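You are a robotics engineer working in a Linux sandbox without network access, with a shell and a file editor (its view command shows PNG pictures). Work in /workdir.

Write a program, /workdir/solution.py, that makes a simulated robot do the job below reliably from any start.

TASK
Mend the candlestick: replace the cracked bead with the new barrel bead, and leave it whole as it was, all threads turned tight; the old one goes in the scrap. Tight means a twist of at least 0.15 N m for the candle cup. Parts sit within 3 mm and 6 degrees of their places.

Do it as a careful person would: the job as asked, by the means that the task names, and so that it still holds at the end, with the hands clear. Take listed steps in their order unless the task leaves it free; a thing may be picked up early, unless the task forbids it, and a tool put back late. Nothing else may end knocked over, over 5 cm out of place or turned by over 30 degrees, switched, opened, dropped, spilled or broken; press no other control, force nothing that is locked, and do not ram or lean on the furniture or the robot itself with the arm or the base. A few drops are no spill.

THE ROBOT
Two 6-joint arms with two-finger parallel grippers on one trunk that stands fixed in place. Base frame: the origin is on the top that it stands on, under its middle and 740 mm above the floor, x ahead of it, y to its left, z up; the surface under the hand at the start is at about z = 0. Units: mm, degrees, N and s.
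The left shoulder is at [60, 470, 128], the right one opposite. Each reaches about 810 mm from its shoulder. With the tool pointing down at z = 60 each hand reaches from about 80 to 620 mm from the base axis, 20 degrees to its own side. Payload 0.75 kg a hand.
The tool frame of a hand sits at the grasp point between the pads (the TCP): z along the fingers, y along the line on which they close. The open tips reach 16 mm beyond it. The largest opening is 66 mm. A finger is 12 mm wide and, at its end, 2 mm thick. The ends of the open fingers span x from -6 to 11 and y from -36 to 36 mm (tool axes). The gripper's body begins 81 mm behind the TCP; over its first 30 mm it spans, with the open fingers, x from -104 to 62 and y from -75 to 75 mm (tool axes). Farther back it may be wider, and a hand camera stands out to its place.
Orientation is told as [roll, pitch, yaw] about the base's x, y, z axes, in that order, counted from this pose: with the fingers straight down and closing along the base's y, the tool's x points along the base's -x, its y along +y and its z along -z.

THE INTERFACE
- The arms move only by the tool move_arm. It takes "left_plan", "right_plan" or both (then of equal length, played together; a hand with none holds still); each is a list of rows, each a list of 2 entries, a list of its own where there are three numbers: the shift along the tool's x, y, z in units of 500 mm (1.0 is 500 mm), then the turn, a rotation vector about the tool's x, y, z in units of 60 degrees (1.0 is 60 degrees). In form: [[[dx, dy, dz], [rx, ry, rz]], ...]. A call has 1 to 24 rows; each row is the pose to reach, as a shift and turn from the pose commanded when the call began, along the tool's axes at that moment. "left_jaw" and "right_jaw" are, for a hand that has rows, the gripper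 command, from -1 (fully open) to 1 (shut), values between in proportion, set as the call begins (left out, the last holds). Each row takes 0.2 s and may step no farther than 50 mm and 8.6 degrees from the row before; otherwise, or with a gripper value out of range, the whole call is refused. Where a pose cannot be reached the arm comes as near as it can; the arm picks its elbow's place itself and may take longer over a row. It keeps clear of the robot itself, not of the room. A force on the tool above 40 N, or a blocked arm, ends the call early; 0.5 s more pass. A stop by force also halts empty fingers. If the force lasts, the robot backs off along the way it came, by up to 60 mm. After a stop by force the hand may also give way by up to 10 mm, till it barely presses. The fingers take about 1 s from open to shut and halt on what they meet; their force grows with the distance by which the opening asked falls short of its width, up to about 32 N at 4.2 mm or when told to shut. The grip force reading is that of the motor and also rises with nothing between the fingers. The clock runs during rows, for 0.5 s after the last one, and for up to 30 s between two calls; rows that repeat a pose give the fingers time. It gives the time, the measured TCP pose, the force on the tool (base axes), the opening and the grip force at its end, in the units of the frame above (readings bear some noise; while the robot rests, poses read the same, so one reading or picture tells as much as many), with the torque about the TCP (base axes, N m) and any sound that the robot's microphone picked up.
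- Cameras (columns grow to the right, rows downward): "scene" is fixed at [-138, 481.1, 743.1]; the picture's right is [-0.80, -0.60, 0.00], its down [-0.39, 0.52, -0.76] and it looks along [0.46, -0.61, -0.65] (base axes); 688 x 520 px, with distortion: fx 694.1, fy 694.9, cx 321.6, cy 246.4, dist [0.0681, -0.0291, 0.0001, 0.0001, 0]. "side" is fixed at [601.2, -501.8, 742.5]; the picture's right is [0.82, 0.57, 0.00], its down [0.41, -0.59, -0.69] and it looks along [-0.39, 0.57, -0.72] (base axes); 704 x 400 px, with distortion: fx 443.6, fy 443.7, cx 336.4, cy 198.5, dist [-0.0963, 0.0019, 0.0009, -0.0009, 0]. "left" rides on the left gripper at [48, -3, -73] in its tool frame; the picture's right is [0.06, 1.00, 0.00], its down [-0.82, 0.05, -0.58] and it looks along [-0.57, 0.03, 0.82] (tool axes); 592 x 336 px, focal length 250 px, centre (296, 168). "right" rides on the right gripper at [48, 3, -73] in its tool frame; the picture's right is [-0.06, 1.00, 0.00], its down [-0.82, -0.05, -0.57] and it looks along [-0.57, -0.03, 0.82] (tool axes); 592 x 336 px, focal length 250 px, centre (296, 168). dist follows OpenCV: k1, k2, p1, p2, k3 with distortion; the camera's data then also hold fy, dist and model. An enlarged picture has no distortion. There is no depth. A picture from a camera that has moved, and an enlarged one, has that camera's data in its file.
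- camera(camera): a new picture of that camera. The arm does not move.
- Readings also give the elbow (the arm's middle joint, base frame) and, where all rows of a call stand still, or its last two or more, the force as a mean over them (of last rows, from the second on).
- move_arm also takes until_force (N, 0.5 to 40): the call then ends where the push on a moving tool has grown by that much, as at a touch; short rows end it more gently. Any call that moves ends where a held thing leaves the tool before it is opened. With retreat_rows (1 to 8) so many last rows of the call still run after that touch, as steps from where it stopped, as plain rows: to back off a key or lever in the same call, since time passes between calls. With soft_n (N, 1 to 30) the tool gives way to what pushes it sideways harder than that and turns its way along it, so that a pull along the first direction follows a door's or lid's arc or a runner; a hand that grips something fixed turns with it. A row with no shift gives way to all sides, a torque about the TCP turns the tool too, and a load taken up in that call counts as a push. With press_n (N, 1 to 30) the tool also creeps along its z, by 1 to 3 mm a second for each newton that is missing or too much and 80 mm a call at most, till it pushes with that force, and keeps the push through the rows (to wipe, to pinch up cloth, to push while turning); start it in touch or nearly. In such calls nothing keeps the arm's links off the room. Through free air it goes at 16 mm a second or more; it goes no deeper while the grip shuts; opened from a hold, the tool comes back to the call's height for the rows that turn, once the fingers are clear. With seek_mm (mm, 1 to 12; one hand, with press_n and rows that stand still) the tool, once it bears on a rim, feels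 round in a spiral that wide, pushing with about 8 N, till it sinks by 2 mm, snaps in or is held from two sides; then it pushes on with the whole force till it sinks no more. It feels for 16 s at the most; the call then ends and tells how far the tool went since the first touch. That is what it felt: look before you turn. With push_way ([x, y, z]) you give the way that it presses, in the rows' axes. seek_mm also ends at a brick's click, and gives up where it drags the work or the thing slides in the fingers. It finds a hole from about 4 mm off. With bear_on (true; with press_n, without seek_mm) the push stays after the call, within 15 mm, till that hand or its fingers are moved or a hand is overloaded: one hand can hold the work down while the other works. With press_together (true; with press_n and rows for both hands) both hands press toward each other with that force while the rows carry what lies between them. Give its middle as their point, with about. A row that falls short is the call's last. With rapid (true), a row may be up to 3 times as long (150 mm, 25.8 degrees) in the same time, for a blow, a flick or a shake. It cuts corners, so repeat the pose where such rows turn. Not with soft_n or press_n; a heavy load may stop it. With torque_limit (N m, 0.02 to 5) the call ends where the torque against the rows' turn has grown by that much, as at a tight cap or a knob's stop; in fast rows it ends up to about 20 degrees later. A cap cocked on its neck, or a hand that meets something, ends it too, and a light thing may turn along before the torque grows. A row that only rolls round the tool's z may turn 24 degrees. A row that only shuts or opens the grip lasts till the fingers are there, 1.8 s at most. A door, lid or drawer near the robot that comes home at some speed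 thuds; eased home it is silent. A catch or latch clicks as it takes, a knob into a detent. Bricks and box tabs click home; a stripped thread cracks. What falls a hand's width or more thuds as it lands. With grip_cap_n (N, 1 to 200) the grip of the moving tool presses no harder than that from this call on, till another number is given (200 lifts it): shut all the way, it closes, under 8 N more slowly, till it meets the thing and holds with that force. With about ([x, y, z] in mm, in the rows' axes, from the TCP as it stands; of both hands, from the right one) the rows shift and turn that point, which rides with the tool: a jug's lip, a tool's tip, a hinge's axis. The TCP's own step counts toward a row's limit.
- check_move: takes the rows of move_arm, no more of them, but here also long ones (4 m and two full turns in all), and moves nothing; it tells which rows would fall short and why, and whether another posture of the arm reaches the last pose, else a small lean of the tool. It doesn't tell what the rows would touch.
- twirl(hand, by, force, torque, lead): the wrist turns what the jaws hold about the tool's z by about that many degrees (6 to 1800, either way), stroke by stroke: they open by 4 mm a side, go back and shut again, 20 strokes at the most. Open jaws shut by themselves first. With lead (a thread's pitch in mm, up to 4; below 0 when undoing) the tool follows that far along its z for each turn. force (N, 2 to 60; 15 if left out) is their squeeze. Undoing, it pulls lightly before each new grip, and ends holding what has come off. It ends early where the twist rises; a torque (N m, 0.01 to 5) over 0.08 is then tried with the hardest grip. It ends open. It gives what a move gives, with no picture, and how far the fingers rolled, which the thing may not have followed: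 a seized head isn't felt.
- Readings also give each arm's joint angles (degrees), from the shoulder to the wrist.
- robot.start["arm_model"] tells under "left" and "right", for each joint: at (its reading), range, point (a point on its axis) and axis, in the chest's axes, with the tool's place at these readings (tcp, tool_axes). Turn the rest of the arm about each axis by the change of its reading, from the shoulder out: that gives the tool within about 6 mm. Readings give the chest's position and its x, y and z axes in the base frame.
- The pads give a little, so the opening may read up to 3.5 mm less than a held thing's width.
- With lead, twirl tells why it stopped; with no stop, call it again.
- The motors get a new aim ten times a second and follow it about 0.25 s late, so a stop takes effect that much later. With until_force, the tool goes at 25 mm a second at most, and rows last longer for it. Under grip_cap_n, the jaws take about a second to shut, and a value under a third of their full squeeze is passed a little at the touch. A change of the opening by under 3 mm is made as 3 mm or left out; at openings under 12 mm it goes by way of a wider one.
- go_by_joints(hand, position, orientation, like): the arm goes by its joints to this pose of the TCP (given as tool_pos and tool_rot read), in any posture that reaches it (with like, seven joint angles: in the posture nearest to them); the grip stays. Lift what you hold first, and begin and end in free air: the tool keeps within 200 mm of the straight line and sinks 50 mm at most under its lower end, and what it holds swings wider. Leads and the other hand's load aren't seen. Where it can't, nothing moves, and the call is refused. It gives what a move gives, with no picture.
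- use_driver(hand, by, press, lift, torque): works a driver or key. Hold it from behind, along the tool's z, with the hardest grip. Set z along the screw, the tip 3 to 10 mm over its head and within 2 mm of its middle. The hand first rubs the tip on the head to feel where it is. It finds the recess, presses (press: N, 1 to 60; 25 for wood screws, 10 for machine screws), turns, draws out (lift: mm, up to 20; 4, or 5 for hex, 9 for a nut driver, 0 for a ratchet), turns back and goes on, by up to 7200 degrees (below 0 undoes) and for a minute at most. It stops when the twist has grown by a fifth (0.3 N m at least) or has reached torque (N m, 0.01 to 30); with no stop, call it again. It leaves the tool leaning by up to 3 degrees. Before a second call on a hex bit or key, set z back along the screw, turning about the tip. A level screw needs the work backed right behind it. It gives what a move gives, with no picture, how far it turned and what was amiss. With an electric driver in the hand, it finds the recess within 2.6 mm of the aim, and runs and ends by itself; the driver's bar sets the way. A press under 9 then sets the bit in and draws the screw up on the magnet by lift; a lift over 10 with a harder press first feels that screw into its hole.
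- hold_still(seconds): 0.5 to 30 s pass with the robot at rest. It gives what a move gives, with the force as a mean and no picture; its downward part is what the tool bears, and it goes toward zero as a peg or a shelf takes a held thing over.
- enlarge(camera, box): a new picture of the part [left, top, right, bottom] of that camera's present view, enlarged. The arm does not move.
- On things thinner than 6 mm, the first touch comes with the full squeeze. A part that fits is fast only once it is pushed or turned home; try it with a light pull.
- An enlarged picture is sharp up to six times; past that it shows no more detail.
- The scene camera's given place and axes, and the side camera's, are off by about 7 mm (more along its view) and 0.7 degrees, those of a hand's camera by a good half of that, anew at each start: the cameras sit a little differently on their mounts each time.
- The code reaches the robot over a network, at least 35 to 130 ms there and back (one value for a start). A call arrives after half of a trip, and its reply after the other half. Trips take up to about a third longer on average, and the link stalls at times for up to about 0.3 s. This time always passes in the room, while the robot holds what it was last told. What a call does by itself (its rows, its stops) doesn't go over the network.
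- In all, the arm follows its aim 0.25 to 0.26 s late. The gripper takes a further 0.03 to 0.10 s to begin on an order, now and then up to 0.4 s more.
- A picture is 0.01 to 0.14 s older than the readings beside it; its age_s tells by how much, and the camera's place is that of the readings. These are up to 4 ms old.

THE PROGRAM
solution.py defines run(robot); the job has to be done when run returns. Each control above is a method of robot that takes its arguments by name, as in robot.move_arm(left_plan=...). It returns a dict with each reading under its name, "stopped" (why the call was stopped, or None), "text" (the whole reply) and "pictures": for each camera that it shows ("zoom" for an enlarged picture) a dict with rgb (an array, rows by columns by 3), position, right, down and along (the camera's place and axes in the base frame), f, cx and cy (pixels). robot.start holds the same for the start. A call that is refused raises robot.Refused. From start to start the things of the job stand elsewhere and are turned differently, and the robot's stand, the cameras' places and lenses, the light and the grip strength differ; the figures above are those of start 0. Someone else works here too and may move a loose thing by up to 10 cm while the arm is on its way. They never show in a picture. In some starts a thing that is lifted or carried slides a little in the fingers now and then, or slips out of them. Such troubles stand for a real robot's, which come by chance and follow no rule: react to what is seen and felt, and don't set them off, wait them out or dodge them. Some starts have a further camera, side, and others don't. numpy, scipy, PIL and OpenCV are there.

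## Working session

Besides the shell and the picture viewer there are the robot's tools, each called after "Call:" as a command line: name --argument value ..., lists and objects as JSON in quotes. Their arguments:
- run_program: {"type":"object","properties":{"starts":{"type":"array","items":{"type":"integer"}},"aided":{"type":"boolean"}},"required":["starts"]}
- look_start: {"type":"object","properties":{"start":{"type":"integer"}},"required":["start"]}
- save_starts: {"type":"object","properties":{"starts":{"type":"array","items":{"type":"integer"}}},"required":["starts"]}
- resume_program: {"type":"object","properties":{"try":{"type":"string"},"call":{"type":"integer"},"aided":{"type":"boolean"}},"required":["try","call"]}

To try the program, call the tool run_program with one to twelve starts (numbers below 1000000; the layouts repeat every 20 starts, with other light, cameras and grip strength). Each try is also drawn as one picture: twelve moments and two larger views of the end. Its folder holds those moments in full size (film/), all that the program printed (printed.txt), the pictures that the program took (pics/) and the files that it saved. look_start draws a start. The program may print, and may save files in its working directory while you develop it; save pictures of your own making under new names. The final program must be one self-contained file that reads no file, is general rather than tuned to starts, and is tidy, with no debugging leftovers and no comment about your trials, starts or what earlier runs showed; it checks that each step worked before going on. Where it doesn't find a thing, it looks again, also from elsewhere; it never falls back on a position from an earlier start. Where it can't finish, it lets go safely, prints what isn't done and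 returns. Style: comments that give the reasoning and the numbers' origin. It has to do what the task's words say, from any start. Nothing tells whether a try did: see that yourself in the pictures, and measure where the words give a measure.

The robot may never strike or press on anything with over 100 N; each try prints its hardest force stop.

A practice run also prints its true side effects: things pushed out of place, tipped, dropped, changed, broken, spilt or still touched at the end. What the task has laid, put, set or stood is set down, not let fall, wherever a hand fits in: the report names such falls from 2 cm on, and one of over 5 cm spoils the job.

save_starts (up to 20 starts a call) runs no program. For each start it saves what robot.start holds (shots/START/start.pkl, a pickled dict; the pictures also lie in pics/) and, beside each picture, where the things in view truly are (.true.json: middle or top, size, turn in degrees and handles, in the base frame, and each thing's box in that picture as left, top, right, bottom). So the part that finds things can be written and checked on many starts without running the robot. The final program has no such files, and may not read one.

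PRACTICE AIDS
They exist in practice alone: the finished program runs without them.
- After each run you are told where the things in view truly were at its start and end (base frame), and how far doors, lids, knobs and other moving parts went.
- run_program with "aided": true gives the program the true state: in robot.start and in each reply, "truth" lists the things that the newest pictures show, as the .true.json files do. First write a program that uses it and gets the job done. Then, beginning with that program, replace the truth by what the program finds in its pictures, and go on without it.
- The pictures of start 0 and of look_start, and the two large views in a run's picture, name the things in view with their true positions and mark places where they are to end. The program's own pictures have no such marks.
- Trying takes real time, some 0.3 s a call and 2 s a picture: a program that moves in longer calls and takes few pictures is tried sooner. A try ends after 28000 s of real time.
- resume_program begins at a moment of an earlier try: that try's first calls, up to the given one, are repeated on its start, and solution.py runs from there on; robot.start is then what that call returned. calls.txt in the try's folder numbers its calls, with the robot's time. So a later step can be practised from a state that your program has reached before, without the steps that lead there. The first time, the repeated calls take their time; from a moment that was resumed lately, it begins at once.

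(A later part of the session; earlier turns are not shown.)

```bash
cd /workdir && sed -n 1,330p src/e_job.py
```

```text
# ---------------------------------------------------------------- the job

JAW_ROOM = 20.0        # the jaws come to a part opened this much wider than it is
# Degrees from an arm's own bearing at which a hand may come to a thing, the handiest first.
HANDY_TURNS = [0, 20, -20, 40, -40, 60, -60]
ALL_TURNS = HANDY_TURNS + [turn for turn in sorted(range(-160, 161, 10), key=abs) if turn not in HANDY_TURNS]
SPARE_LEANS = [20, 12, 6, 0, -6, -12]  # for a part that stands too close to others for its usual grips
TUMBLED_LEANS = [46, -36, 38, -28, 28, -18, 15, -5]
THREAD_LENGTH = 4.0    # the cup rises by this much, 1 mm a turn, before it comes free
WRIST_STROKE = 160.0   # the wrist rolls this far either way; its stops are at 175 degrees
# (squeeze in N, mm aimed too deep). A light grip lets the running cup find its own axis, where a hard
# one would rock the stick. It slips at 0.2 N m, so the seat takes the full grip, and a press of some
# 10 N that keeps the foot from turning along.
RUNNING, SEATED = (16.0, 5.0), (FULL_GRIP, 12.0)
# At the seat the twist grows by 0.03 N m in a step of 12 degrees. When five readings average this
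# much, the last is 0.25 N m: over the 0.15 asked for by several times the mean's scatter of 0.02.
TWIST_STEP, TIGHT = 12.0, 0.19


class Job(Bench):

    def __init__(self, robot):
        super().__init__(robot)
        self.screwed_on, self.checked, self.shaken = True, False, False
        self.rise = self.lean = self.stroke = 0.0

    # -- planning

    def grip_pose(self, part, base, azimuth, lean):
        """The hand's pose for taking a part; the lowest corner of a fingertip stays above its underside."""
        tool = hand_axes(azimuth, lean)
        axis = part.axis() if part.tumbled() else UP
        floor = max(part.lowest(), self.ground(base)) if part.tumbled() else base[2]
        tcp = base + part.grip_height * axis - tool @ part.grip_point
        tip = min(tcp[2] + tool[2] @ [x, 0, FINGER_TIP] for x in (-6, 11))
        return tcp + max(0, floor + 0.6 - tip) * UP, tool

    def pose_for(self, arm, part, base, azimuth):
        """The hand's pose at which the part that it holds stands upright at a place.

        If the hand's body would then come within 12 mm of the table, the part is left leaning.
        """
        tcp, tool = arm.pose()
        turn = turn_between(part.axis(), UP)
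        if self.awry(arm, part):
            x, _, z = part.axis() @ tool
            cloud, body = part.cloud() - tcp, hand_corners(part.width)[:-4]
            for lean in np.linspace(np.arctan2(-x, -z) / DEG, 0, 60):
                axes = hand_axes(azimuth, lean)
                if (body @ axes[2]).min() > (cloud @ tool @ axes[2]).min() + 12:
                    break
            turn = axes @ tool.T
            return base - turn @ (part.at() - tcp) * [1, 1, 0] - (cloud @ turn[2]).min() * UP, axes
        turn = rotation(UP * DEG * (azimuth - heading(np.cross(turn @ tool[:, 1], UP)))) @ turn
        return base + turn @ (tcp - part.at()), turn @ tool

    def awry(self, arm, part):
        """Whether a hand holds a part so far askew that it would have to lean past its range to stand it upright."""
        x, _, z = part.axis() @ arm.pose()[1]
        return not -36 < np.arctan2(-x, -z) / DEG < 49

    def room_at(self, arm, part, tcp, tool, obstacles, rise, elbow, least):
        """The least gap of a hand at a grip, above it and behind it; -1 if one of these is out of reach."""
        gap = np.inf
        for point in (tcp, tcp + rise * UP, tcp - part.hover * tool[:, 2]):
            q = arm.posture(point, tool, elbow)
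            gap = min(gap, -1 if q is None else self.clearance(arm, q, obstacles, part.width + JAW_ROOM, at_work=True))
            if gap <= least:
                break
        return gap

    def approach(self, arm, part, base, lean, on_rod=False, turns=ALL_TURNS):
        """The azimuth from which a hand can take or leave a part at a place; None if there is none.

        With no lean given, the hand holds the part already.
        """
        obstacles = self.obstacles(arm, [part, arm.other] + [self.stick] * on_rod)
        # A grip never comes out quite as planned, so the plan leaves some reach and room to spare.
        spare = lean is not None
        rise, elbow = (ROD_TOP + 20 - base[2], 35) if on_rod else (35, 22)
        bearing, need, azimuth = heading(base - arm.shoulder), 2.5 + 1.5 * spare, None
        if part.tumbled():
            # The jaws close across its axis and the fingers point to its foot, so that raising them stands it up.
            turns = [heading(part.axis()) + 180 * (lean > 0) - bearing] + turns * int(abs(part.axis()[2]) > 0.9)
        for turn in turns:
            tcp, tool = (self.pose_for(arm, part, base, bearing + turn) if lean is None
                         else self.grip_pose(part, base, bearing + turn, lean))
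            if on_rod and hand_distance((self.stick.at(ROD_TOP) - tcp) @ tool, part.width) < 7:
                continue
            gap = self.room_at(arm, part, tcp, tool, obstacles, rise, elbow + 6 * spare, need)
            if gap > need:
                need, azimuth = gap + 1, bearing + turn
            if azimuth is not None and need > (12 if turn in HANDY_TURNS else 8):
                break
        return azimuth

    def free_spots(self, body, gap):
        """Places on the board or the bare table where a body would stand this far from all else."""
        bare = self.bare > 0.5
        for other in self.bodies():
            bare |= norm((PLAN - other.at())[..., :2]) < other.radius + 25
        spots = PLAN[::3, ::3].reshape(-1, 3).copy()
        room = cv2.distanceTransform(bare.astype(np.uint8), cv2.DIST_L2, 3)[::3, ::3].ravel() * CELL
        on_board = self.board.beyond(spots) < -body.radius - 14
        free = on_board | ((self.board.beyond(spots) > body.radius + 14) & (room > body.radius + 8))
        free &= (self.tray.beyond(spots) > body.radius + gap) & (spots[:, 0] > 150) & (spots[:, 0] < self.free_to - 50)
        for other in self.bodies():
            if other is not body and other.holder is None:
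                free &= norm((spots - other.at())[:, :2]) > body.radius + other.radius + gap * (2 if other is self.stick else 1)
        spots[on_board, 2] = BOARD_TOP
        return spots[free]

    def spot_for(self, part, hands):
        """The handiest free place that each of some (arm, lean) can work at."""
        spots = self.free_spots(part, 36)
        # The arms follow best some 400 mm from their shoulders, and the board is there to hold parts.
        cost = np.mean([(norm((spots - arm.shoulder)[:, :2]) - 400) ** 2 for arm, _ in hands], 0) / 100
        cost += (0.3 + 0.5 * (len(hands) - 1)) * norm(spots - self.stick.at()) - 150 * (spots[:, 2] > 0)
        for spot in spots[np.argsort(cost)[:200:2]]:
            if all(self.approach(arm, part, spot, lean, turns=HANDY_TURNS) is not None for arm, lean in hands):
                return spot
        return None

    def hands_at(self, part, place, on_rod):
        """Yields each (arm, lean) that can take or leave a part at a place. Only the right arm works at the rod."""
        for leans in (part.leans, [] if on_rod else [lean for lean in SPARE_LEANS if lean not in part.leans]):
            for arm in [self.right] if on_rod else [self.right, self.left]:
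                for lean in leans:
                    if self.approach(arm, part, place, lean, on_rod) is not None:
                        yield arm, lean

    def plan(self, part, goal):
        """The arm, its lean and the place for a part's next trip; no place if it goes on the rod."""
        to_rod, takers = goal is self.stick, []
        end = self.stick.at(part.seat) if to_rod else self.tray.middle + TRAY_FLOOR * UP
        for arm, lean in ([(part.holder, None)] if part.holder in self.arms
                          else self.hands_at(part, part.at(), part.holder is self.stick)):
            takers.append((arm, lean))
            if goal is self.board:
                place = self.spot_for(part, [(arm, lean)])
                if place is not None:
                    return arm, lean, place
            elif not (to_rod and (arm is self.left or (self.awry(arm, part) if lean is None else lean not in part.leans))):
                if self.approach(arm, part, end, lean, to_rod) is not None:
                    return arm, lean, (None if to_rod else end)
        # No one grip serves at both ends, so the part is first set down where a better one can be taken.
        givers = [] if goal is self.board else list(self.hands_at(part, end, to_rod))
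        for giver in givers[::2]:
            for taker in takers[::2]:
                place = self.spot_for(part, [taker, giver])
                if place is not None:
                    return *taker, place
        raise Trouble('no hand can bring the %s to the %s' % (part.name, goal.name))

    # -- handling

    def look_at_rod(self, parts):
        """Measures the stick and some parts from two sides; one side will do if the other fails."""
        self.stick.unsettle([0.4, 0.4, 0])
        return self.look([self.stick] + parts, self.arms) or self.look([self.stick] + parts, [self.right])

    def holds(self, arm, part):
        """The opening tells whether shut jaws have a part; the pads give up to 3.5 mm."""
        return arm.jaw == 1 and part.width - 7 < arm.opening < part.width + 2

    def shut_on(self, arm, part, squeeze=FULL_GRIP):
        arm.set_jaws(0, squeeze)
        if not self.holds(arm, part):
            raise Setback('the jaws did not close on the %s' % part.name)

    def take_hold(self, arm, part):
        self.shut_on(arm, part)
        part.hand_over(arm)
        self.belief.reset(part.slots[4:5], 0, [0.2])      # the jaws centre it between them
        part.unsettle([0.3, 0, 0.3], 1)

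    def hover_over(self, arm, part, lean):
        """Looks at a part from just behind the grip, again if it was well off. Gives the hand's azimuth."""
        on_rod = part.holder is self.stick
        for _ in range(4):
            expected = part.at()
            azimuth = self.approach(arm, part, expected, lean, on_rod)
            if azimuth is None:
                raise Setback('the %s is out of reach' % part.name)
            tcp, tool = self.grip_pose(part, expected, azimuth, lean)
            arm.open_to(part.width + JAW_ROOM)
            self.travel(arm, self.posture(arm, tcp - part.hover * tool[:, 2], tool))
            part.unsettle([0.5, 0.5, 0.2 * on_rod])
            if on_rod:
                self.stick.unsettle([0.5, 0.5, 0])
            if not self.look([self.stick, part] if on_rod else [part], [arm]):
                part.known = on_rod
                raise Setback('the %s is not where it was' % part.name)
            if norm(part.at() - expected) < 7:
                break
        return azimuth

    def reach_for(self, arm, part, lean):
        """Brings the open jaws round a part."""
        azimuth = self.hover_over(arm, part, lean)
        tcp, tool = self.grip_pose(part, part.at(), azimuth, lean)
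        arm.settle(tcp - 9 * tool[:, 2], tool, 1.6)
        arm.settle(tcp, tool, 1.3)
        note('reached', part.name, arm.pose()[0] - tcp)

    def lift(self, arm, part):
        """Raises a part straight up until it is seen to be clear of the rod, or of the table."""
        on_rod = self.offset_on_rod(part)[0] < 10
        height, azimuth = ROD_TOP + 20 if on_rod else 38, heading(np.cross(arm.pose()[1][:, 1], UP))
        for _ in range(3):
            if on_rod:
                arm.glide(*self.pose_for(arm, part, self.stick.at(height), azimuth), step=8, free=False)
            elif part.lowest() < height:
                arm.shift((height - part.lowest()) * UP, step=8, free=False)
            self.check_held(arm, part)
            if part.lowest() > height - 7:
                return
        raise Setback('the %s does not come up' % part.name)

    def let_go(self, arm, part, holder):
        """Opens the jaws and draws the hand back along its fingers."""
        arm.set_jaws(part.width + 16)
        part.hand_over(holder)
        part.unsettle(0.7, 1)
        if holder is None:
            part.stand_at(self.ground(part.at()))
        if part is not self.cup or holder is None:
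            arm.shift(-HOVER * arm.pose()[1][:, 2], step=8)

    def check_held(self, arm, part):
        """Measures a part in the hand, since it may have slid."""
        part.unsettle([1, 0.05, 1], 1)
        if not (self.holds(arm, part) and self.look([part], [arm])):
            raise Setback('the %s is not seen in the hand' % part.name)
        note('held', part.name, self.belief.x[part.slots[3:]] - part.grip_point, angle(part.axis(), -arm.pose()[1][:, 2]))

    def set_down(self, arm, part, place):
        azimuth = self.approach(arm, part, place, None)
        if azimuth is None:
            raise Setback('no room to set the %s down' % part.name)
        self.travel(arm, self.posture(arm, *self.pose_for(arm, part, place + 32 * UP, azimuth)))
        self.check_held(arm, part)
        if self.tray.beyond(place) < 0 and not self.tray.lies_round(place, [self.picture(arm)]):
            raise Setback('the scrap tray is not where it was')
        arm.glide(*self.pose_for(arm, part, place + 6 * UP, azimuth))
        # Aiming a little too deep makes sure that it touches; the soft arm then presses with 1 or 2 N.
        arm.glide(*self.pose_for(arm, part, place - 1.5 * UP, azimuth), step=3, free=False)
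        note('down', part.name, part.at() - place)
        # One that is let go leaning may settle either way, so it is then looked at from all sides.
        upright = angle(part.axis(), UP) < 8
        self.let_go(arm, part, None)
        part.known = upright and self.look([part], [arm])

    def posture(self, arm, tcp, tool):
        q = arm.posture(tcp, tool)
        if q is None:
            raise Setback('the %s arm cannot reach that far' % arm.name)
        return q

    def offset_on_rod(self, part):
        """How far a part's bore is off the rod, and its height on the stick."""
        offset = part.at() - self.stick.at()
        return norm(offset[:2]), offset[2]

    def put_on_rod(self, arm, part):
        seat = part.seat + THREAD_LENGTH * (part is self.cup)
        azimuth = self.approach(arm, part, self.stick.at(seat), None, on_rod=True)
        if azimuth is None:
            raise Setback('the rod is out of reach')

        def pose(height):
            return self.pose_for(arm, part, self.stick.at(height), azimuth)

        self.travel(arm, self.posture(arm, *pose(ROD_TOP + 20)))
        self.watch_rod()
        entry = max(seat - 1.5, ROD_TOP - 9)
        for _ in range(5):
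            part.unsettle([1, 0.05, 1], 1)
            if not self.look_at_rod([part]):
                raise Setback('the %s and the rod are not both seen' % part.name)
            # The bores' chamfers catch the rod's tip from about 2.5 mm off.
            arm.settle(*pose(ROD_TOP + 5), 0.8, tries=4)
            note('aimed', part.name, part.at() - self.stick.at())
            arm.glide(*pose(entry), step=3, free=False)
            part.unsettle([0.7, 0.05, 1], 1)
            seen = self.look_at_rod([part])
            off, height = self.offset_on_rod(part)
            note('entered', part.name, seen, part.at() - self.stick.at(), angle(part.axis(), UP))
            if seen and off < 3 and height < max(seat + 1.8, entry + 4):
                break
            arm.shift((ROD_TOP + 20 - height) * UP, step=6)
        else:
            self.carry(part, self.board)
            part.known = False
            raise Setback('the %s would not go on the rod' % part.name)
        if entry > seat:
            if entry > seat + 12:
                arm.glide(*pose(seat + 6), step=7, free=False)
            arm.glide(*pose(seat - 1.5), step=3, free=False)
        note('seated', part.name, part.at() - self.stick.at(seat))
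        self.let_go(arm, part, self.stick)
        part.put(self.stick.at(seat), [1, 1, 1.2], 1, holder=self.stick)
        seen = self.look_at_rod([part])
        off, height = self.offset_on_rod(part)
        note('left', part.name, seen, part.at() - self.stick.at(seat))
        if not seen or off > 3 or abs(height - seat) > 2:
            raise Setback('the %s does not sit on its seat' % part.name)

    def pick_up(self, arm, part, lean):
        self.reach_for(arm, part, lean)
        self.take_hold(arm, part)
        self.lift(arm, part)

    def stand_up(self, part):
        """Takes a tumbled part with the hand leaning far one way, and sets it down leaning the other way."""
        half_way = angle(part.axis(), UP) / 2
        for lean in sorted(TUMBLED_LEANS, key=lambda lean: abs(abs(lean - 5) - half_way)):
            for arm in (self.right, self.left):
                if self.approach(arm, part, part.at(), lean) is not None:
                    note('stand', part.name, arm.name, lean)
                    self.make_room(arm, part.at())
                    self.pick_up(arm, part, lean)
                    return self.carry(part, self.board)
        raise Trouble('the %s lies where no hand can take it' % part.name)

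    def carry(self, part, goal):
        """One trip of a part: to its goal, or to where it can be taken better."""
        if part.tumbled():
```

```bash
cd /workdir && sed -n 331,621p src/e_job.py; cat src/exp.py; cat src/dev.py
```

```text
            return self.stand_up(part)
        arm, lean, place = self.plan(part, goal)
        note('plan', part.name, arm.name, lean, place)
        for point in [part.at()] * (part.holder is None) + [place] * (place is not None):
            self.make_room(arm, point)
        if part.holder is not arm:
            self.pick_up(arm, part, lean)
        if place is None:
            self.put_on_rod(arm, part)
        else:
            self.set_down(arm, part, place)

    # -- the thread

    def on_cup(self, turn, depth=0.0):
        """The hand's pose round the cup, turned clockwise by some degrees from the arm's own bearing."""
        tcp = self.stick.at(self.cup.seat + THREAD_LENGTH / 2 + self.cup.grip_height - depth)
        return tcp, hand_axes(heading(tcp - self.right.shoulder) - turn, self.lean)

    def reach_for_cup(self, swing, elbow):
        """Brings the open jaws round the cup: straight down if the arm reaches, so that the wrist alone turns.

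        Else the hand leans, as little as keeps the elbow bent while it swings so far to either side.
        """
        arm, cup = self.right, self.cup
        obstacles = self.obstacles(arm, [self.stick, self.left])
        for self.lean in (0, 15, 20, 25, 30, 35, 40):
            self.stroke, bend = (swing, elbow) if self.lean else (WRIST_STROKE, 40)
            postures = [arm.posture(*self.on_cup(turn), bend) for turn in (-self.stroke, 0, self.stroke)]
            if (all(q is not None and self.clearance(arm, q, obstacles, FULL_OPENING, at_work=True) > 10 for q in postures)
                    and self.approach(arm, cup, cup.at(), self.lean, on_rod=True) is not None):
                note('lean', self.lean, self.stroke)
                self.watch_rod()
                return self.reach_for(arm, cup, self.lean)
        raise Trouble('the candle cup is out of reach')

    def wind_to(self, turn, depth=0.0):
        """Turns the hand about the cup's axis, aiming some mm too deep if it is to press."""
        arm = self.right
        if self.lean == 0:
            now = arm.command[5] / DEG
            arm.roll_to(turn)
        else:
            now = heading(self.stick.at() - arm.shoulder) - heading(np.cross(arm.pose()[1][:, 1], UP))
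            path = [arm.q]
            for step in np.linspace(now, turn, int(abs(turn - now) / 6.5) + 2)[1:]:
                path.append(arm.readings_for(*self.on_cup(step, depth), path[-1])[0])
            arm.follow(path[1:], free=depth == 0)
        if depth:
            self.expect_cup(self.rise - (turn - now) / 360)

    def expect_cup(self, rise, sigma=0.4):
        """Notes how far the cup is up its thread."""
        self.rise = float(np.clip(rise, 0, THREAD_LENGTH))
        self.cup.put(self.stick.at(self.cup.seat + self.rise), [0.3, 0.3, sigma], 0.3, holder=self.stick)

    def grip_cup(self, turn, squeeze, depth):
        """Turns the open hand to the start of a stroke, centres it over the stick, and grips the cup."""
        arm = self.right
        self.release_cup()
        self.wind_to(turn)
        self.stick.unsettle([1, 1, 0])
        if not (self.look([self.stick], [self.left] + [arm] * (self.lean > 0)) or self.look([self.stick], self.fixed)):
            raise Setback('the candlestick is not where it was')
        (tcp, tool), (at, axes) = self.on_cup(turn), arm.pose()
        note('stroke', self.stick.at(), at - tcp, angle(tool[:, 2], axes[:, 2]), self.rise)
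        if norm((at - tcp) * [1, 1, 0.35]) > 1.6 or angle(tool[:, 2], axes[:, 2]) > 1:
            arm.settle(tcp, turn_between(axes[:, 2], tool[:, 2]) @ axes, 1.2)
        if self.lean == 0:
            arm.relax()
        self.shut_on(arm, self.cup, squeeze)
        if self.lean == 0:
            arm.press_down(depth)

    def release_cup(self):
        if self.right.jaw == 1:
            self.right.relax()
            self.right.set_jaws(self.cup.width + 16)

    def run_cup(self, way, grip):
        """One whole stroke, clockwise (1) or back (-1)."""
        self.grip_cup(-way * self.stroke, *grip)
        self.wind_to(way * self.stroke, grip[1])

    def measure_rise(self):
        """Lets go of the cup, and measures how far it is up its thread from just above it."""
        self.release_cup()
        self.wind_to(0)
        self.stick.unsettle([1.5, 1.5, 0])
        self.expect_cup(self.rise, 1.8)
        self.hover_over(self.right, self.cup, self.lean)
        rise = self.offset_on_rod(self.cup)[1] - self.cup.seat
        note('rise', rise, self.rise)
        # Counted turns are finer than the camera, unless they are plainly wrong.
        if abs(rise - self.rise) > 1:
            self.expect_cup(rise)
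        return rise

    def unscrew(self):
        """Turns the cup until 1.5 more turns raise it no further; on its thread they raise it by 1.5 mm."""
        before = self.rise
        for _ in range(5):
            self.reach_for_cup(60, 52)
            turns = max(THREAD_LENGTH + 0.3 - self.rise, 1.5)
            for _ in range(int(np.ceil(turns * 180 / self.stroke))):
                self.run_cup(-1, SEATED if self.rise < 0.3 else RUNNING)
            rise = self.measure_rise()
            if rise > THREAD_LENGTH / 2 and rise - before < 0.75:
                self.screwed_on = False
                return
            before = rise
        raise Setback('the cup does not come loose')

    def screw_tight(self):
        """Runs the cup down in whole strokes to near its seat, then in small steps until the twist is there."""
        self.reach_for_cup(60, 52)
        while self.rise - self.stroke / 180 > 0.25:
            self.run_cup(1, RUNNING)
        if self.lean:
            # The less the hand leans, the better its wrist feels the twist.
            self.measure_rise()
            self.reach_for_cup(30, 44)
        turns, twists = np.arange(-self.stroke, self.stroke + 1, TWIST_STEP), []
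        for step in range(int((self.rise + 1.5) * 360 / TWIST_STEP)):
            k = step % (len(turns) - 1)
            if k == 0:
                self.grip_cup(turns[0], *SEATED)
            self.wind_to(turns[k + 1], SEATED[1])
            twists.append(self.right.twist())
            # What the wrist reads while the cup still runs freely is its own friction, 0.05 to 0.14 N m.
            friction = np.clip(np.median(twists[:max(8, step - 8)]), 0.05, 0.14)
            note('twist', turns[k + 1], twists[-1], np.mean(twists[-5:]) - friction, self.rise, self.right.pose()[0] - self.on_cup(0)[0])
            if step > 1 and np.mean(twists[-5:]) - friction > TIGHT:
                break
        else:
            self.measure_rise()
            raise Setback('the cup does not get tight')
        self.expect_cup(0)
        if self.measure_rise() > 1.6:
            raise Setback('the cup is tight but not down on the pan')
        self.screwed_on = True

    # -- setbacks

    def back_off(self, arm):
        """Gets a hand out from among things: straight up if it has a part, else open and back along its fingers."""
        for part in self.riders(arm):
            if self.holds(arm, part):
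                return self.lift(arm, part)
            part.hand_over(None)
            part.known = False
        arm.set_jaws(min(FULL_OPENING, max(arm.opening, 52)) if arm.jaw == 1 else (1 - arm.jaw) * FULL_OPENING / 2)
        if self.clearance(arm, arm.q, self.obstacles(arm), arm.opening) < 15:
            arm.shift(-25 * arm.pose()[1][:, 2])

    def take_stock(self):
        """Gets the hands clear and finds out afresh where everything is."""
        for arm in self.arms:
            self.back_off(arm)
        for arm in self.arms:
            if not self.riders(arm):
                self.rest(arm)
        cameras = self.fixed + [arm for arm in self.arms if not self.riders(arm)]
        if not self.look([self.stick], cameras):
            self.find(self.stick)
        if not self.tray.known:
            self.find(self.tray)
        for part in self.parts:
            if not part.known:
                self.find_lost(part)
        self.free_to = max(self.free_to, self.front())

    def find_lost(self, part):
        """A part that slips over the rod mostly slides back to its seat; else it is sought on the table."""
        last = part.at()
        if self.offset_on_rod(part)[0] < 30 and all(other.seat < part.seat for other in self.riders(self.stick)):
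            self.watch_rod()
            seat = part.seat + THREAD_LENGTH * (part is self.cup)
            part.put(self.stick.at(seat), [1, 1, 1.2], 1, holder=self.stick)
            if self.fit(self.close_ups([self.stick], self.fixed + [self.left]), [self.stick, part], least=0.45):
                return
            part.put(last, 1, 1)
            part.known = False
        self.find(part)

    # -- the order of work

    def scrapped(self):
        return self.old_bead.holder is None and self.tray.beyond(self.old_bead.at(15)) < -10

    def check_work(self):
        """Looks at the mended stick part by part, and at the bead in the tray."""
        self.rest(self.right)
        self.watch_rod()
        for part in self.riders(self.stick):
            part.unsettle(0.3, 0.3)
        self.stick.unsettle([0.4, 0.4, 0])
        if not self.look([self.stick] + self.riders(self.stick), self.arms + self.fixed):
            raise Setback('the mended candlestick is not seen whole')
        for part in self.riders(self.stick):
            off, height = self.offset_on_rod(part)
            note('final', part.name, off, height - part.seat)
            if off > 3 or abs(height - part.seat) > 3:
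                raise Trouble('the %s is off its place' % part.name)
        self.rest(self.left)
        bead, cameras = self.old_bead, self.fixed + self.arms
        bead.known = self.look([bead], cameras)
        if not (bead.known and self.tray.lies_round(bead.at(), self.close_ups([bead], cameras, 25))):
            raise Setback('the cracked bead is not seen in the scrap')
        self.checked = self.scrapped()

    def next_step(self):
        """What is to be done next follows from how things stand, so the job can go on after any setback."""
        if not self.surveyed:
            return 'look over the table', self.survey
        if self.shaken or not all(part.known for part in self.parts):
            return 'take stock', self.take_stock
        if self.old_bead.holder is self.stick:
            if self.screwed_on:
                return 'unscrew the candle cup', self.unscrew
            for part in [self.cup] + self.upper_parts:
                if part.holder is not None:
                    return 'take off the ' + part.name, lambda: self.carry(part, self.board)
        if not self.scrapped():
            return 'put the cracked bead in the scrap', lambda: self.carry(self.old_bead, self.tray)
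        for part in [self.new_bead] + self.upper_parts[::-1] + [self.cup]:
            if part.holder is not self.stick:
                return 'put on the ' + part.name, lambda: self.carry(part, self.stick)
        if not self.screwed_on:
            return 'screw the candle cup tight', self.screw_tight
        if not self.checked:
            return 'check the work', self.check_work
        return None, None

    def work(self):
        """Takes step after step; after a setback it takes stock and tries again, a few times for each step."""
        tries = []
        while True:
            name, step = self.next_step()
            if step is None:
                return
            tries.append(name)
            if tries.count(name) > (24 if step == self.take_stock else 8):
                raise Trouble('could not ' + name)
            note('step', self, name)
            try:
                step()
                self.shaken = False
            except (Setback, self.robot.Refused) as setback:
                print('Setback in "%s": %s' % (name, setback))
                note('SETBACK', setback)
                self.shaken = True

    def put_away(self, arm):
        """Sets down what a hand holds: on a free place, or failing that on what lies under it."""
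        for part in self.riders(arm):
            try:
                self.carry(part, self.board)
            except (Setback, Trouble):
                if part.holder is arm:
                    below = [body.at(body.height)[2] for body in self.bodies()
                             if body is not part and norm((body.at() - part.at())[:2]) < body.radius + part.radius]
                    arm.shift((max(below + [self.ground(part.at())]) - part.at()[2]) * UP, step=5, free=False)
                    self.let_go(arm, part, None)

    def leave(self):
        """Empties the hands and takes them clear, as far as each of these moves can be made."""
        for arm in self.arms:
            for move in (self.back_off, self.put_away, self.rest):
                try:
                    move(arm)
                except (Setback, self.robot.Refused) as setback:
                    print('The %s hand could not be cleared: %s' % (arm.name, setback))

    def undone(self):
        whole = all(part.holder is self.stick for part in [self.cup] + self.upper_parts)
        return [text for done, text in ((self.surveyed and self.scrapped(), 'the cracked bead is not in the scrap'),
                                        (self.new_bead.holder is self.stick, 'the new bead is not on the stick'),
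                                        (whole, 'the stick is not whole'),
                                        (self.screwed_on and self.rise < 1, 'the candle cup is not tight'),
                                        (self.checked, 'the work is not checked')) if not done]


def run(robot):
    job = Job(robot)
    try:
        job.work()
    except Trouble as trouble:
        print('Giving up: %s.' % trouble)
    job.leave()
    print('Not done: %s.' % '; '.join(job.undone()) if job.undone() else 'The candlestick is mended.')
def nop(job): pass
def lay(job,part,turn,high=54):
    arm=job.right
    home=part.at(); job.make_room(arm,home); job.pick_up(arm,part,-32)
    tcp,tool=arm.pose(); cloud=(part.cloud()-tcp)@tool
    axes=hand_axes(heading(home-arm.shoulder)+turn,high)
    low=min((cloud@axes[2]).min(),(hand_corners(part.width)@axes[2]).min()-8)
    goal=home-axes@part.grip_point*[1,1,0]-low*UP+UP
    job.travel(arm,job.posture(arm,goal+35*UP,axes)); arm.glide(goal,axes,step=6)
    log('drop',part.name,part.lowest(),angle(part.axis(),UP))
    job.let_go(arm,part,None); job.picture(arm); job.picture(job.fixed[0])
    log('truth',[(t['name'],t['centre'],t['tilt']) for t in DEV['truth'] if t['name']==TN[part.name] and 'centre' in t])
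    part.known=False; job.take_stock()
def lay_new(job): lay(job,job.new_bead,30,50)
def mv_tray(job): job.tray.middle=job.tray.middle+[60,70,0]
def mv_bead(job): job.belief.x[job.new_bead.slots[3:]]+=[-10,85,0]
def mv_stick(job): job.belief.x[job.stick.slots[3:]]+=[10,60,0]
def mv_orange(job): job.belief.x[job.upper_parts[2].slots[3:]]+=[12,14,0]


# ======== development only
import os, time, pickle, sys, traceback
np.set_printoptions(precision=1,suppress=True,linewidth=220,floatmode='fixed')
DEV=dict(n=0,verbose=1,t=0,calls=0,truth=None)
def _save(view,tag,marks):
    im=np.clip(view.rgb[:,:,::-1],0,255).astype(np.uint8).copy()
    for uv,c in marks:
        for q in uv: cv2.circle(im,(int(q[0]),int(q[1])),0,c,-1)
    DEV['n']+=1; os.makedirs('dbg',exist_ok=True); cv2.putText(im,tag,(3,im.shape[0]-5),0,.45,(0,255,255),1)
    cv2.imwrite('dbg/%03d.jpg'%DEV['n'],im,[1,90]); return DEV['n']
def log(*a):
    with open('log.txt','a') as f: print('[%d %.0f]'%(DEV['calls'],DEV['t']),*[('%.2f'%x if isinstance(x,float) else x) for x in a],file=f)
TN={'candlestick':'candlestick foot','candle cup':'candle cup','drip pan':'drip pan','purple bead':'purple cone bead','orange bead':'orange ball bead','spacer':'brass spacer','cracked bead':'cracked bead','new bead':'barrel bead'}
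def terr(b):
    c=[t for t in DEV['truth'] or [] if t['name']==TN.get(b.name) and 'centre' in t]
    if not c: return ''
    m=b.at(b.height/2); t=min(c,key=lambda t:norm(m-t['centre']))
    return ' e%s t%d'%(np.round(m-t['centre']).astype(int),t['tilt'])
def note(kind,*a):
    if kind=='fit':
        views,wanted,bodies,arms,good,met,sur=a; ns=[]
        sh=' '.join('%d/%d'%tuple(m) for m in met.values())
        for v in views*int(good or not DEV.get('again')):
            v.refresh(); ns.append(_save(v,'%s %s %s %.0f %s'%(v.camera.name,'+'.join(b.name for b in wanted),sh,sur,good),[(v.pixel(p),(255,0,255)) for _,_,p,_ in outlines(v,bodies,arms)]))
        log('  fit',ns,''.join(v.camera.name[0] for v in views),'ok' if good else 'BAD',sh,'s%.0f'%sur,'; '.join('%s %s %.1f%s'%(b.name[-5:],b.at(),angle(b.axis(),UP),terr(b)) for b in wanted))
    elif kind=='fingers':
        v,good,share,sur=a; tcp,tool=v.camera.pose(); v.refresh()
        n=_save(v,'fingers',[(v.pixel(tcp+finger_outline(v,v.camera.opening)[0]@tool.T),(255,0,255))])
        x=v.camera.belief.x[v.camera.mount]; log('  fingers',n,v.camera.name,good,'%.2f %.0f'%(share,sur),x[:3]/DEG,x[3:])
    elif kind=='move':
        arm,r=a; h=arm.name; DEV['t']=r['t']; p,R=arm.pose()
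        log('    mv',h[0],p,'lean %.1f'%angle(R[:,2],-UP),'F',r[h+'_contact_force'],'Tz',float(arm.twist()),'w',r[h+'_grip_width'],'lag',(arm.q-arm.command)/DEG,extra(r) or '')
    elif kind=='step':
        log('=====',a[1]); dump(a[0],a[0].shaken)
        if a[1]==STOP: raise _Stop
        if DEV.get('at',{}).get(a[1]): globals()[DEV['at'][a[1]].pop(0)](a[0])
    elif kind=='reread':
        arm,q=a; d=arm.chain(q)[0]-arm.chain(arm.q)[0]; log('    rr',arm.name[0],d)
    else: log(kind,*a)
def extra(r):
    return [l for l in r['text'].split('\n') if not l.startswith(('t:','left_','right_','chest','left joints allow','right joints allow'))]
class Counted:
    def __init__(s,r): s._r=r
    def __getstate__(s): return {}
    def __getattr__(s,k):
        if k.startswith('_'): raise AttributeError(k)
        f=getattr(s._r,k)
        if k in ('start','Refused'): return f
        def g(**o):
            DEV['calls']+=1
            try: r=f(**o)
            except s._r.Refused as e: log('REFUSED',k,e); raise
            if k=='move_arm' and DEV.get('spy'): g2=s.camera(camera=DEV['spy'])
            if r.get('truth') and k!='move_arm':
                DEV['truth']=r['truth']
                if DEV.get('show'): log('      truth',[(t['name'][-9:],*t['centre'],t['yaw'],t['tilt']) for t in r['truth'] if 'centre' in t and any(n in t['name'] for n in DEV['show'])])
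            return r
        return g
class _P(pickle.Pickler):
    def persistent_id(s,o): return o.__name__ if isinstance(o,type) and globals().get(o.__name__) is o else None
class _U(pickle.Unpickler):
    def persistent_load(s,n): return globals()[n]
_fit=Bench.fit; _LAST=[None]
def _dumping_fit(s,views,wanted,**o):
    if DEV.get('fits',1) and _LAST[0] is not views and 'OFFLINE' not in os.environ:
        os.makedirs('fits',exist_ok=True); fr,s.frames=s.frames,None
        keep=[v.rgb for v in views]; rep=[a.reply for a in s.arms]
        for v in views: v.rgb=np.clip(v.rgb+.5,0,255).astype(np.uint8)
        for a in s.arms: a.reply=None
        _P(open('fits/%03d.pkl'%(DEV['n']+1),'wb')).dump((s,views,wanted,o,DEV['truth']))
        s.frames=fr
        for v,k in zip(views,keep): v.rgb=k
        for a,k in zip(s.arms,rep): a.reply=k
    DEV['again']=_LAST[0] is views; _LAST[0]=views
    return _fit(s,views,wanted,**o)
Bench.fit=_dumping_fit
def dump(job,k):
    os.makedirs('ck',exist_ok=True); _P(open('ck/%d.pkl'%DEV['calls'],'wb')).dump((job,k,dict(DEV)))
_run,_Job=run,Job
class _Stop(BaseException): pass
def run(robot):
    global Job
    if RESUME:
        job,first,d=_U(open('/workdir/runs/%s/ck/%d.pkl'%RESUME,'rb')).load(); job.robot._r=robot; DEV.update(d); DEV['n']=0
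        for k,v in dict(shaken=first is True,rise=0.0,checked=False,lean=0,stroke=0).items(): job.__dict__.setdefault(k,v)
        for p in job.parts: p.reversible=p.name not in ('drip pan','candle cup')
    else: job=Job(Counted(robot))
    DEV.update(EXTRA)
    try:
        if 'exp' in EXTRA: return globals()[EXTRA['exp']](job)
        def once(r):
            global Job
            Job=_Job; return job
        Job=once; _run(robot)
    except _Stop: return
    except Exception as e: log(traceback.format_exc()); print('FAILED',repr(e)); return
    print('done',DEV['t'],int(time.process_time()))
```

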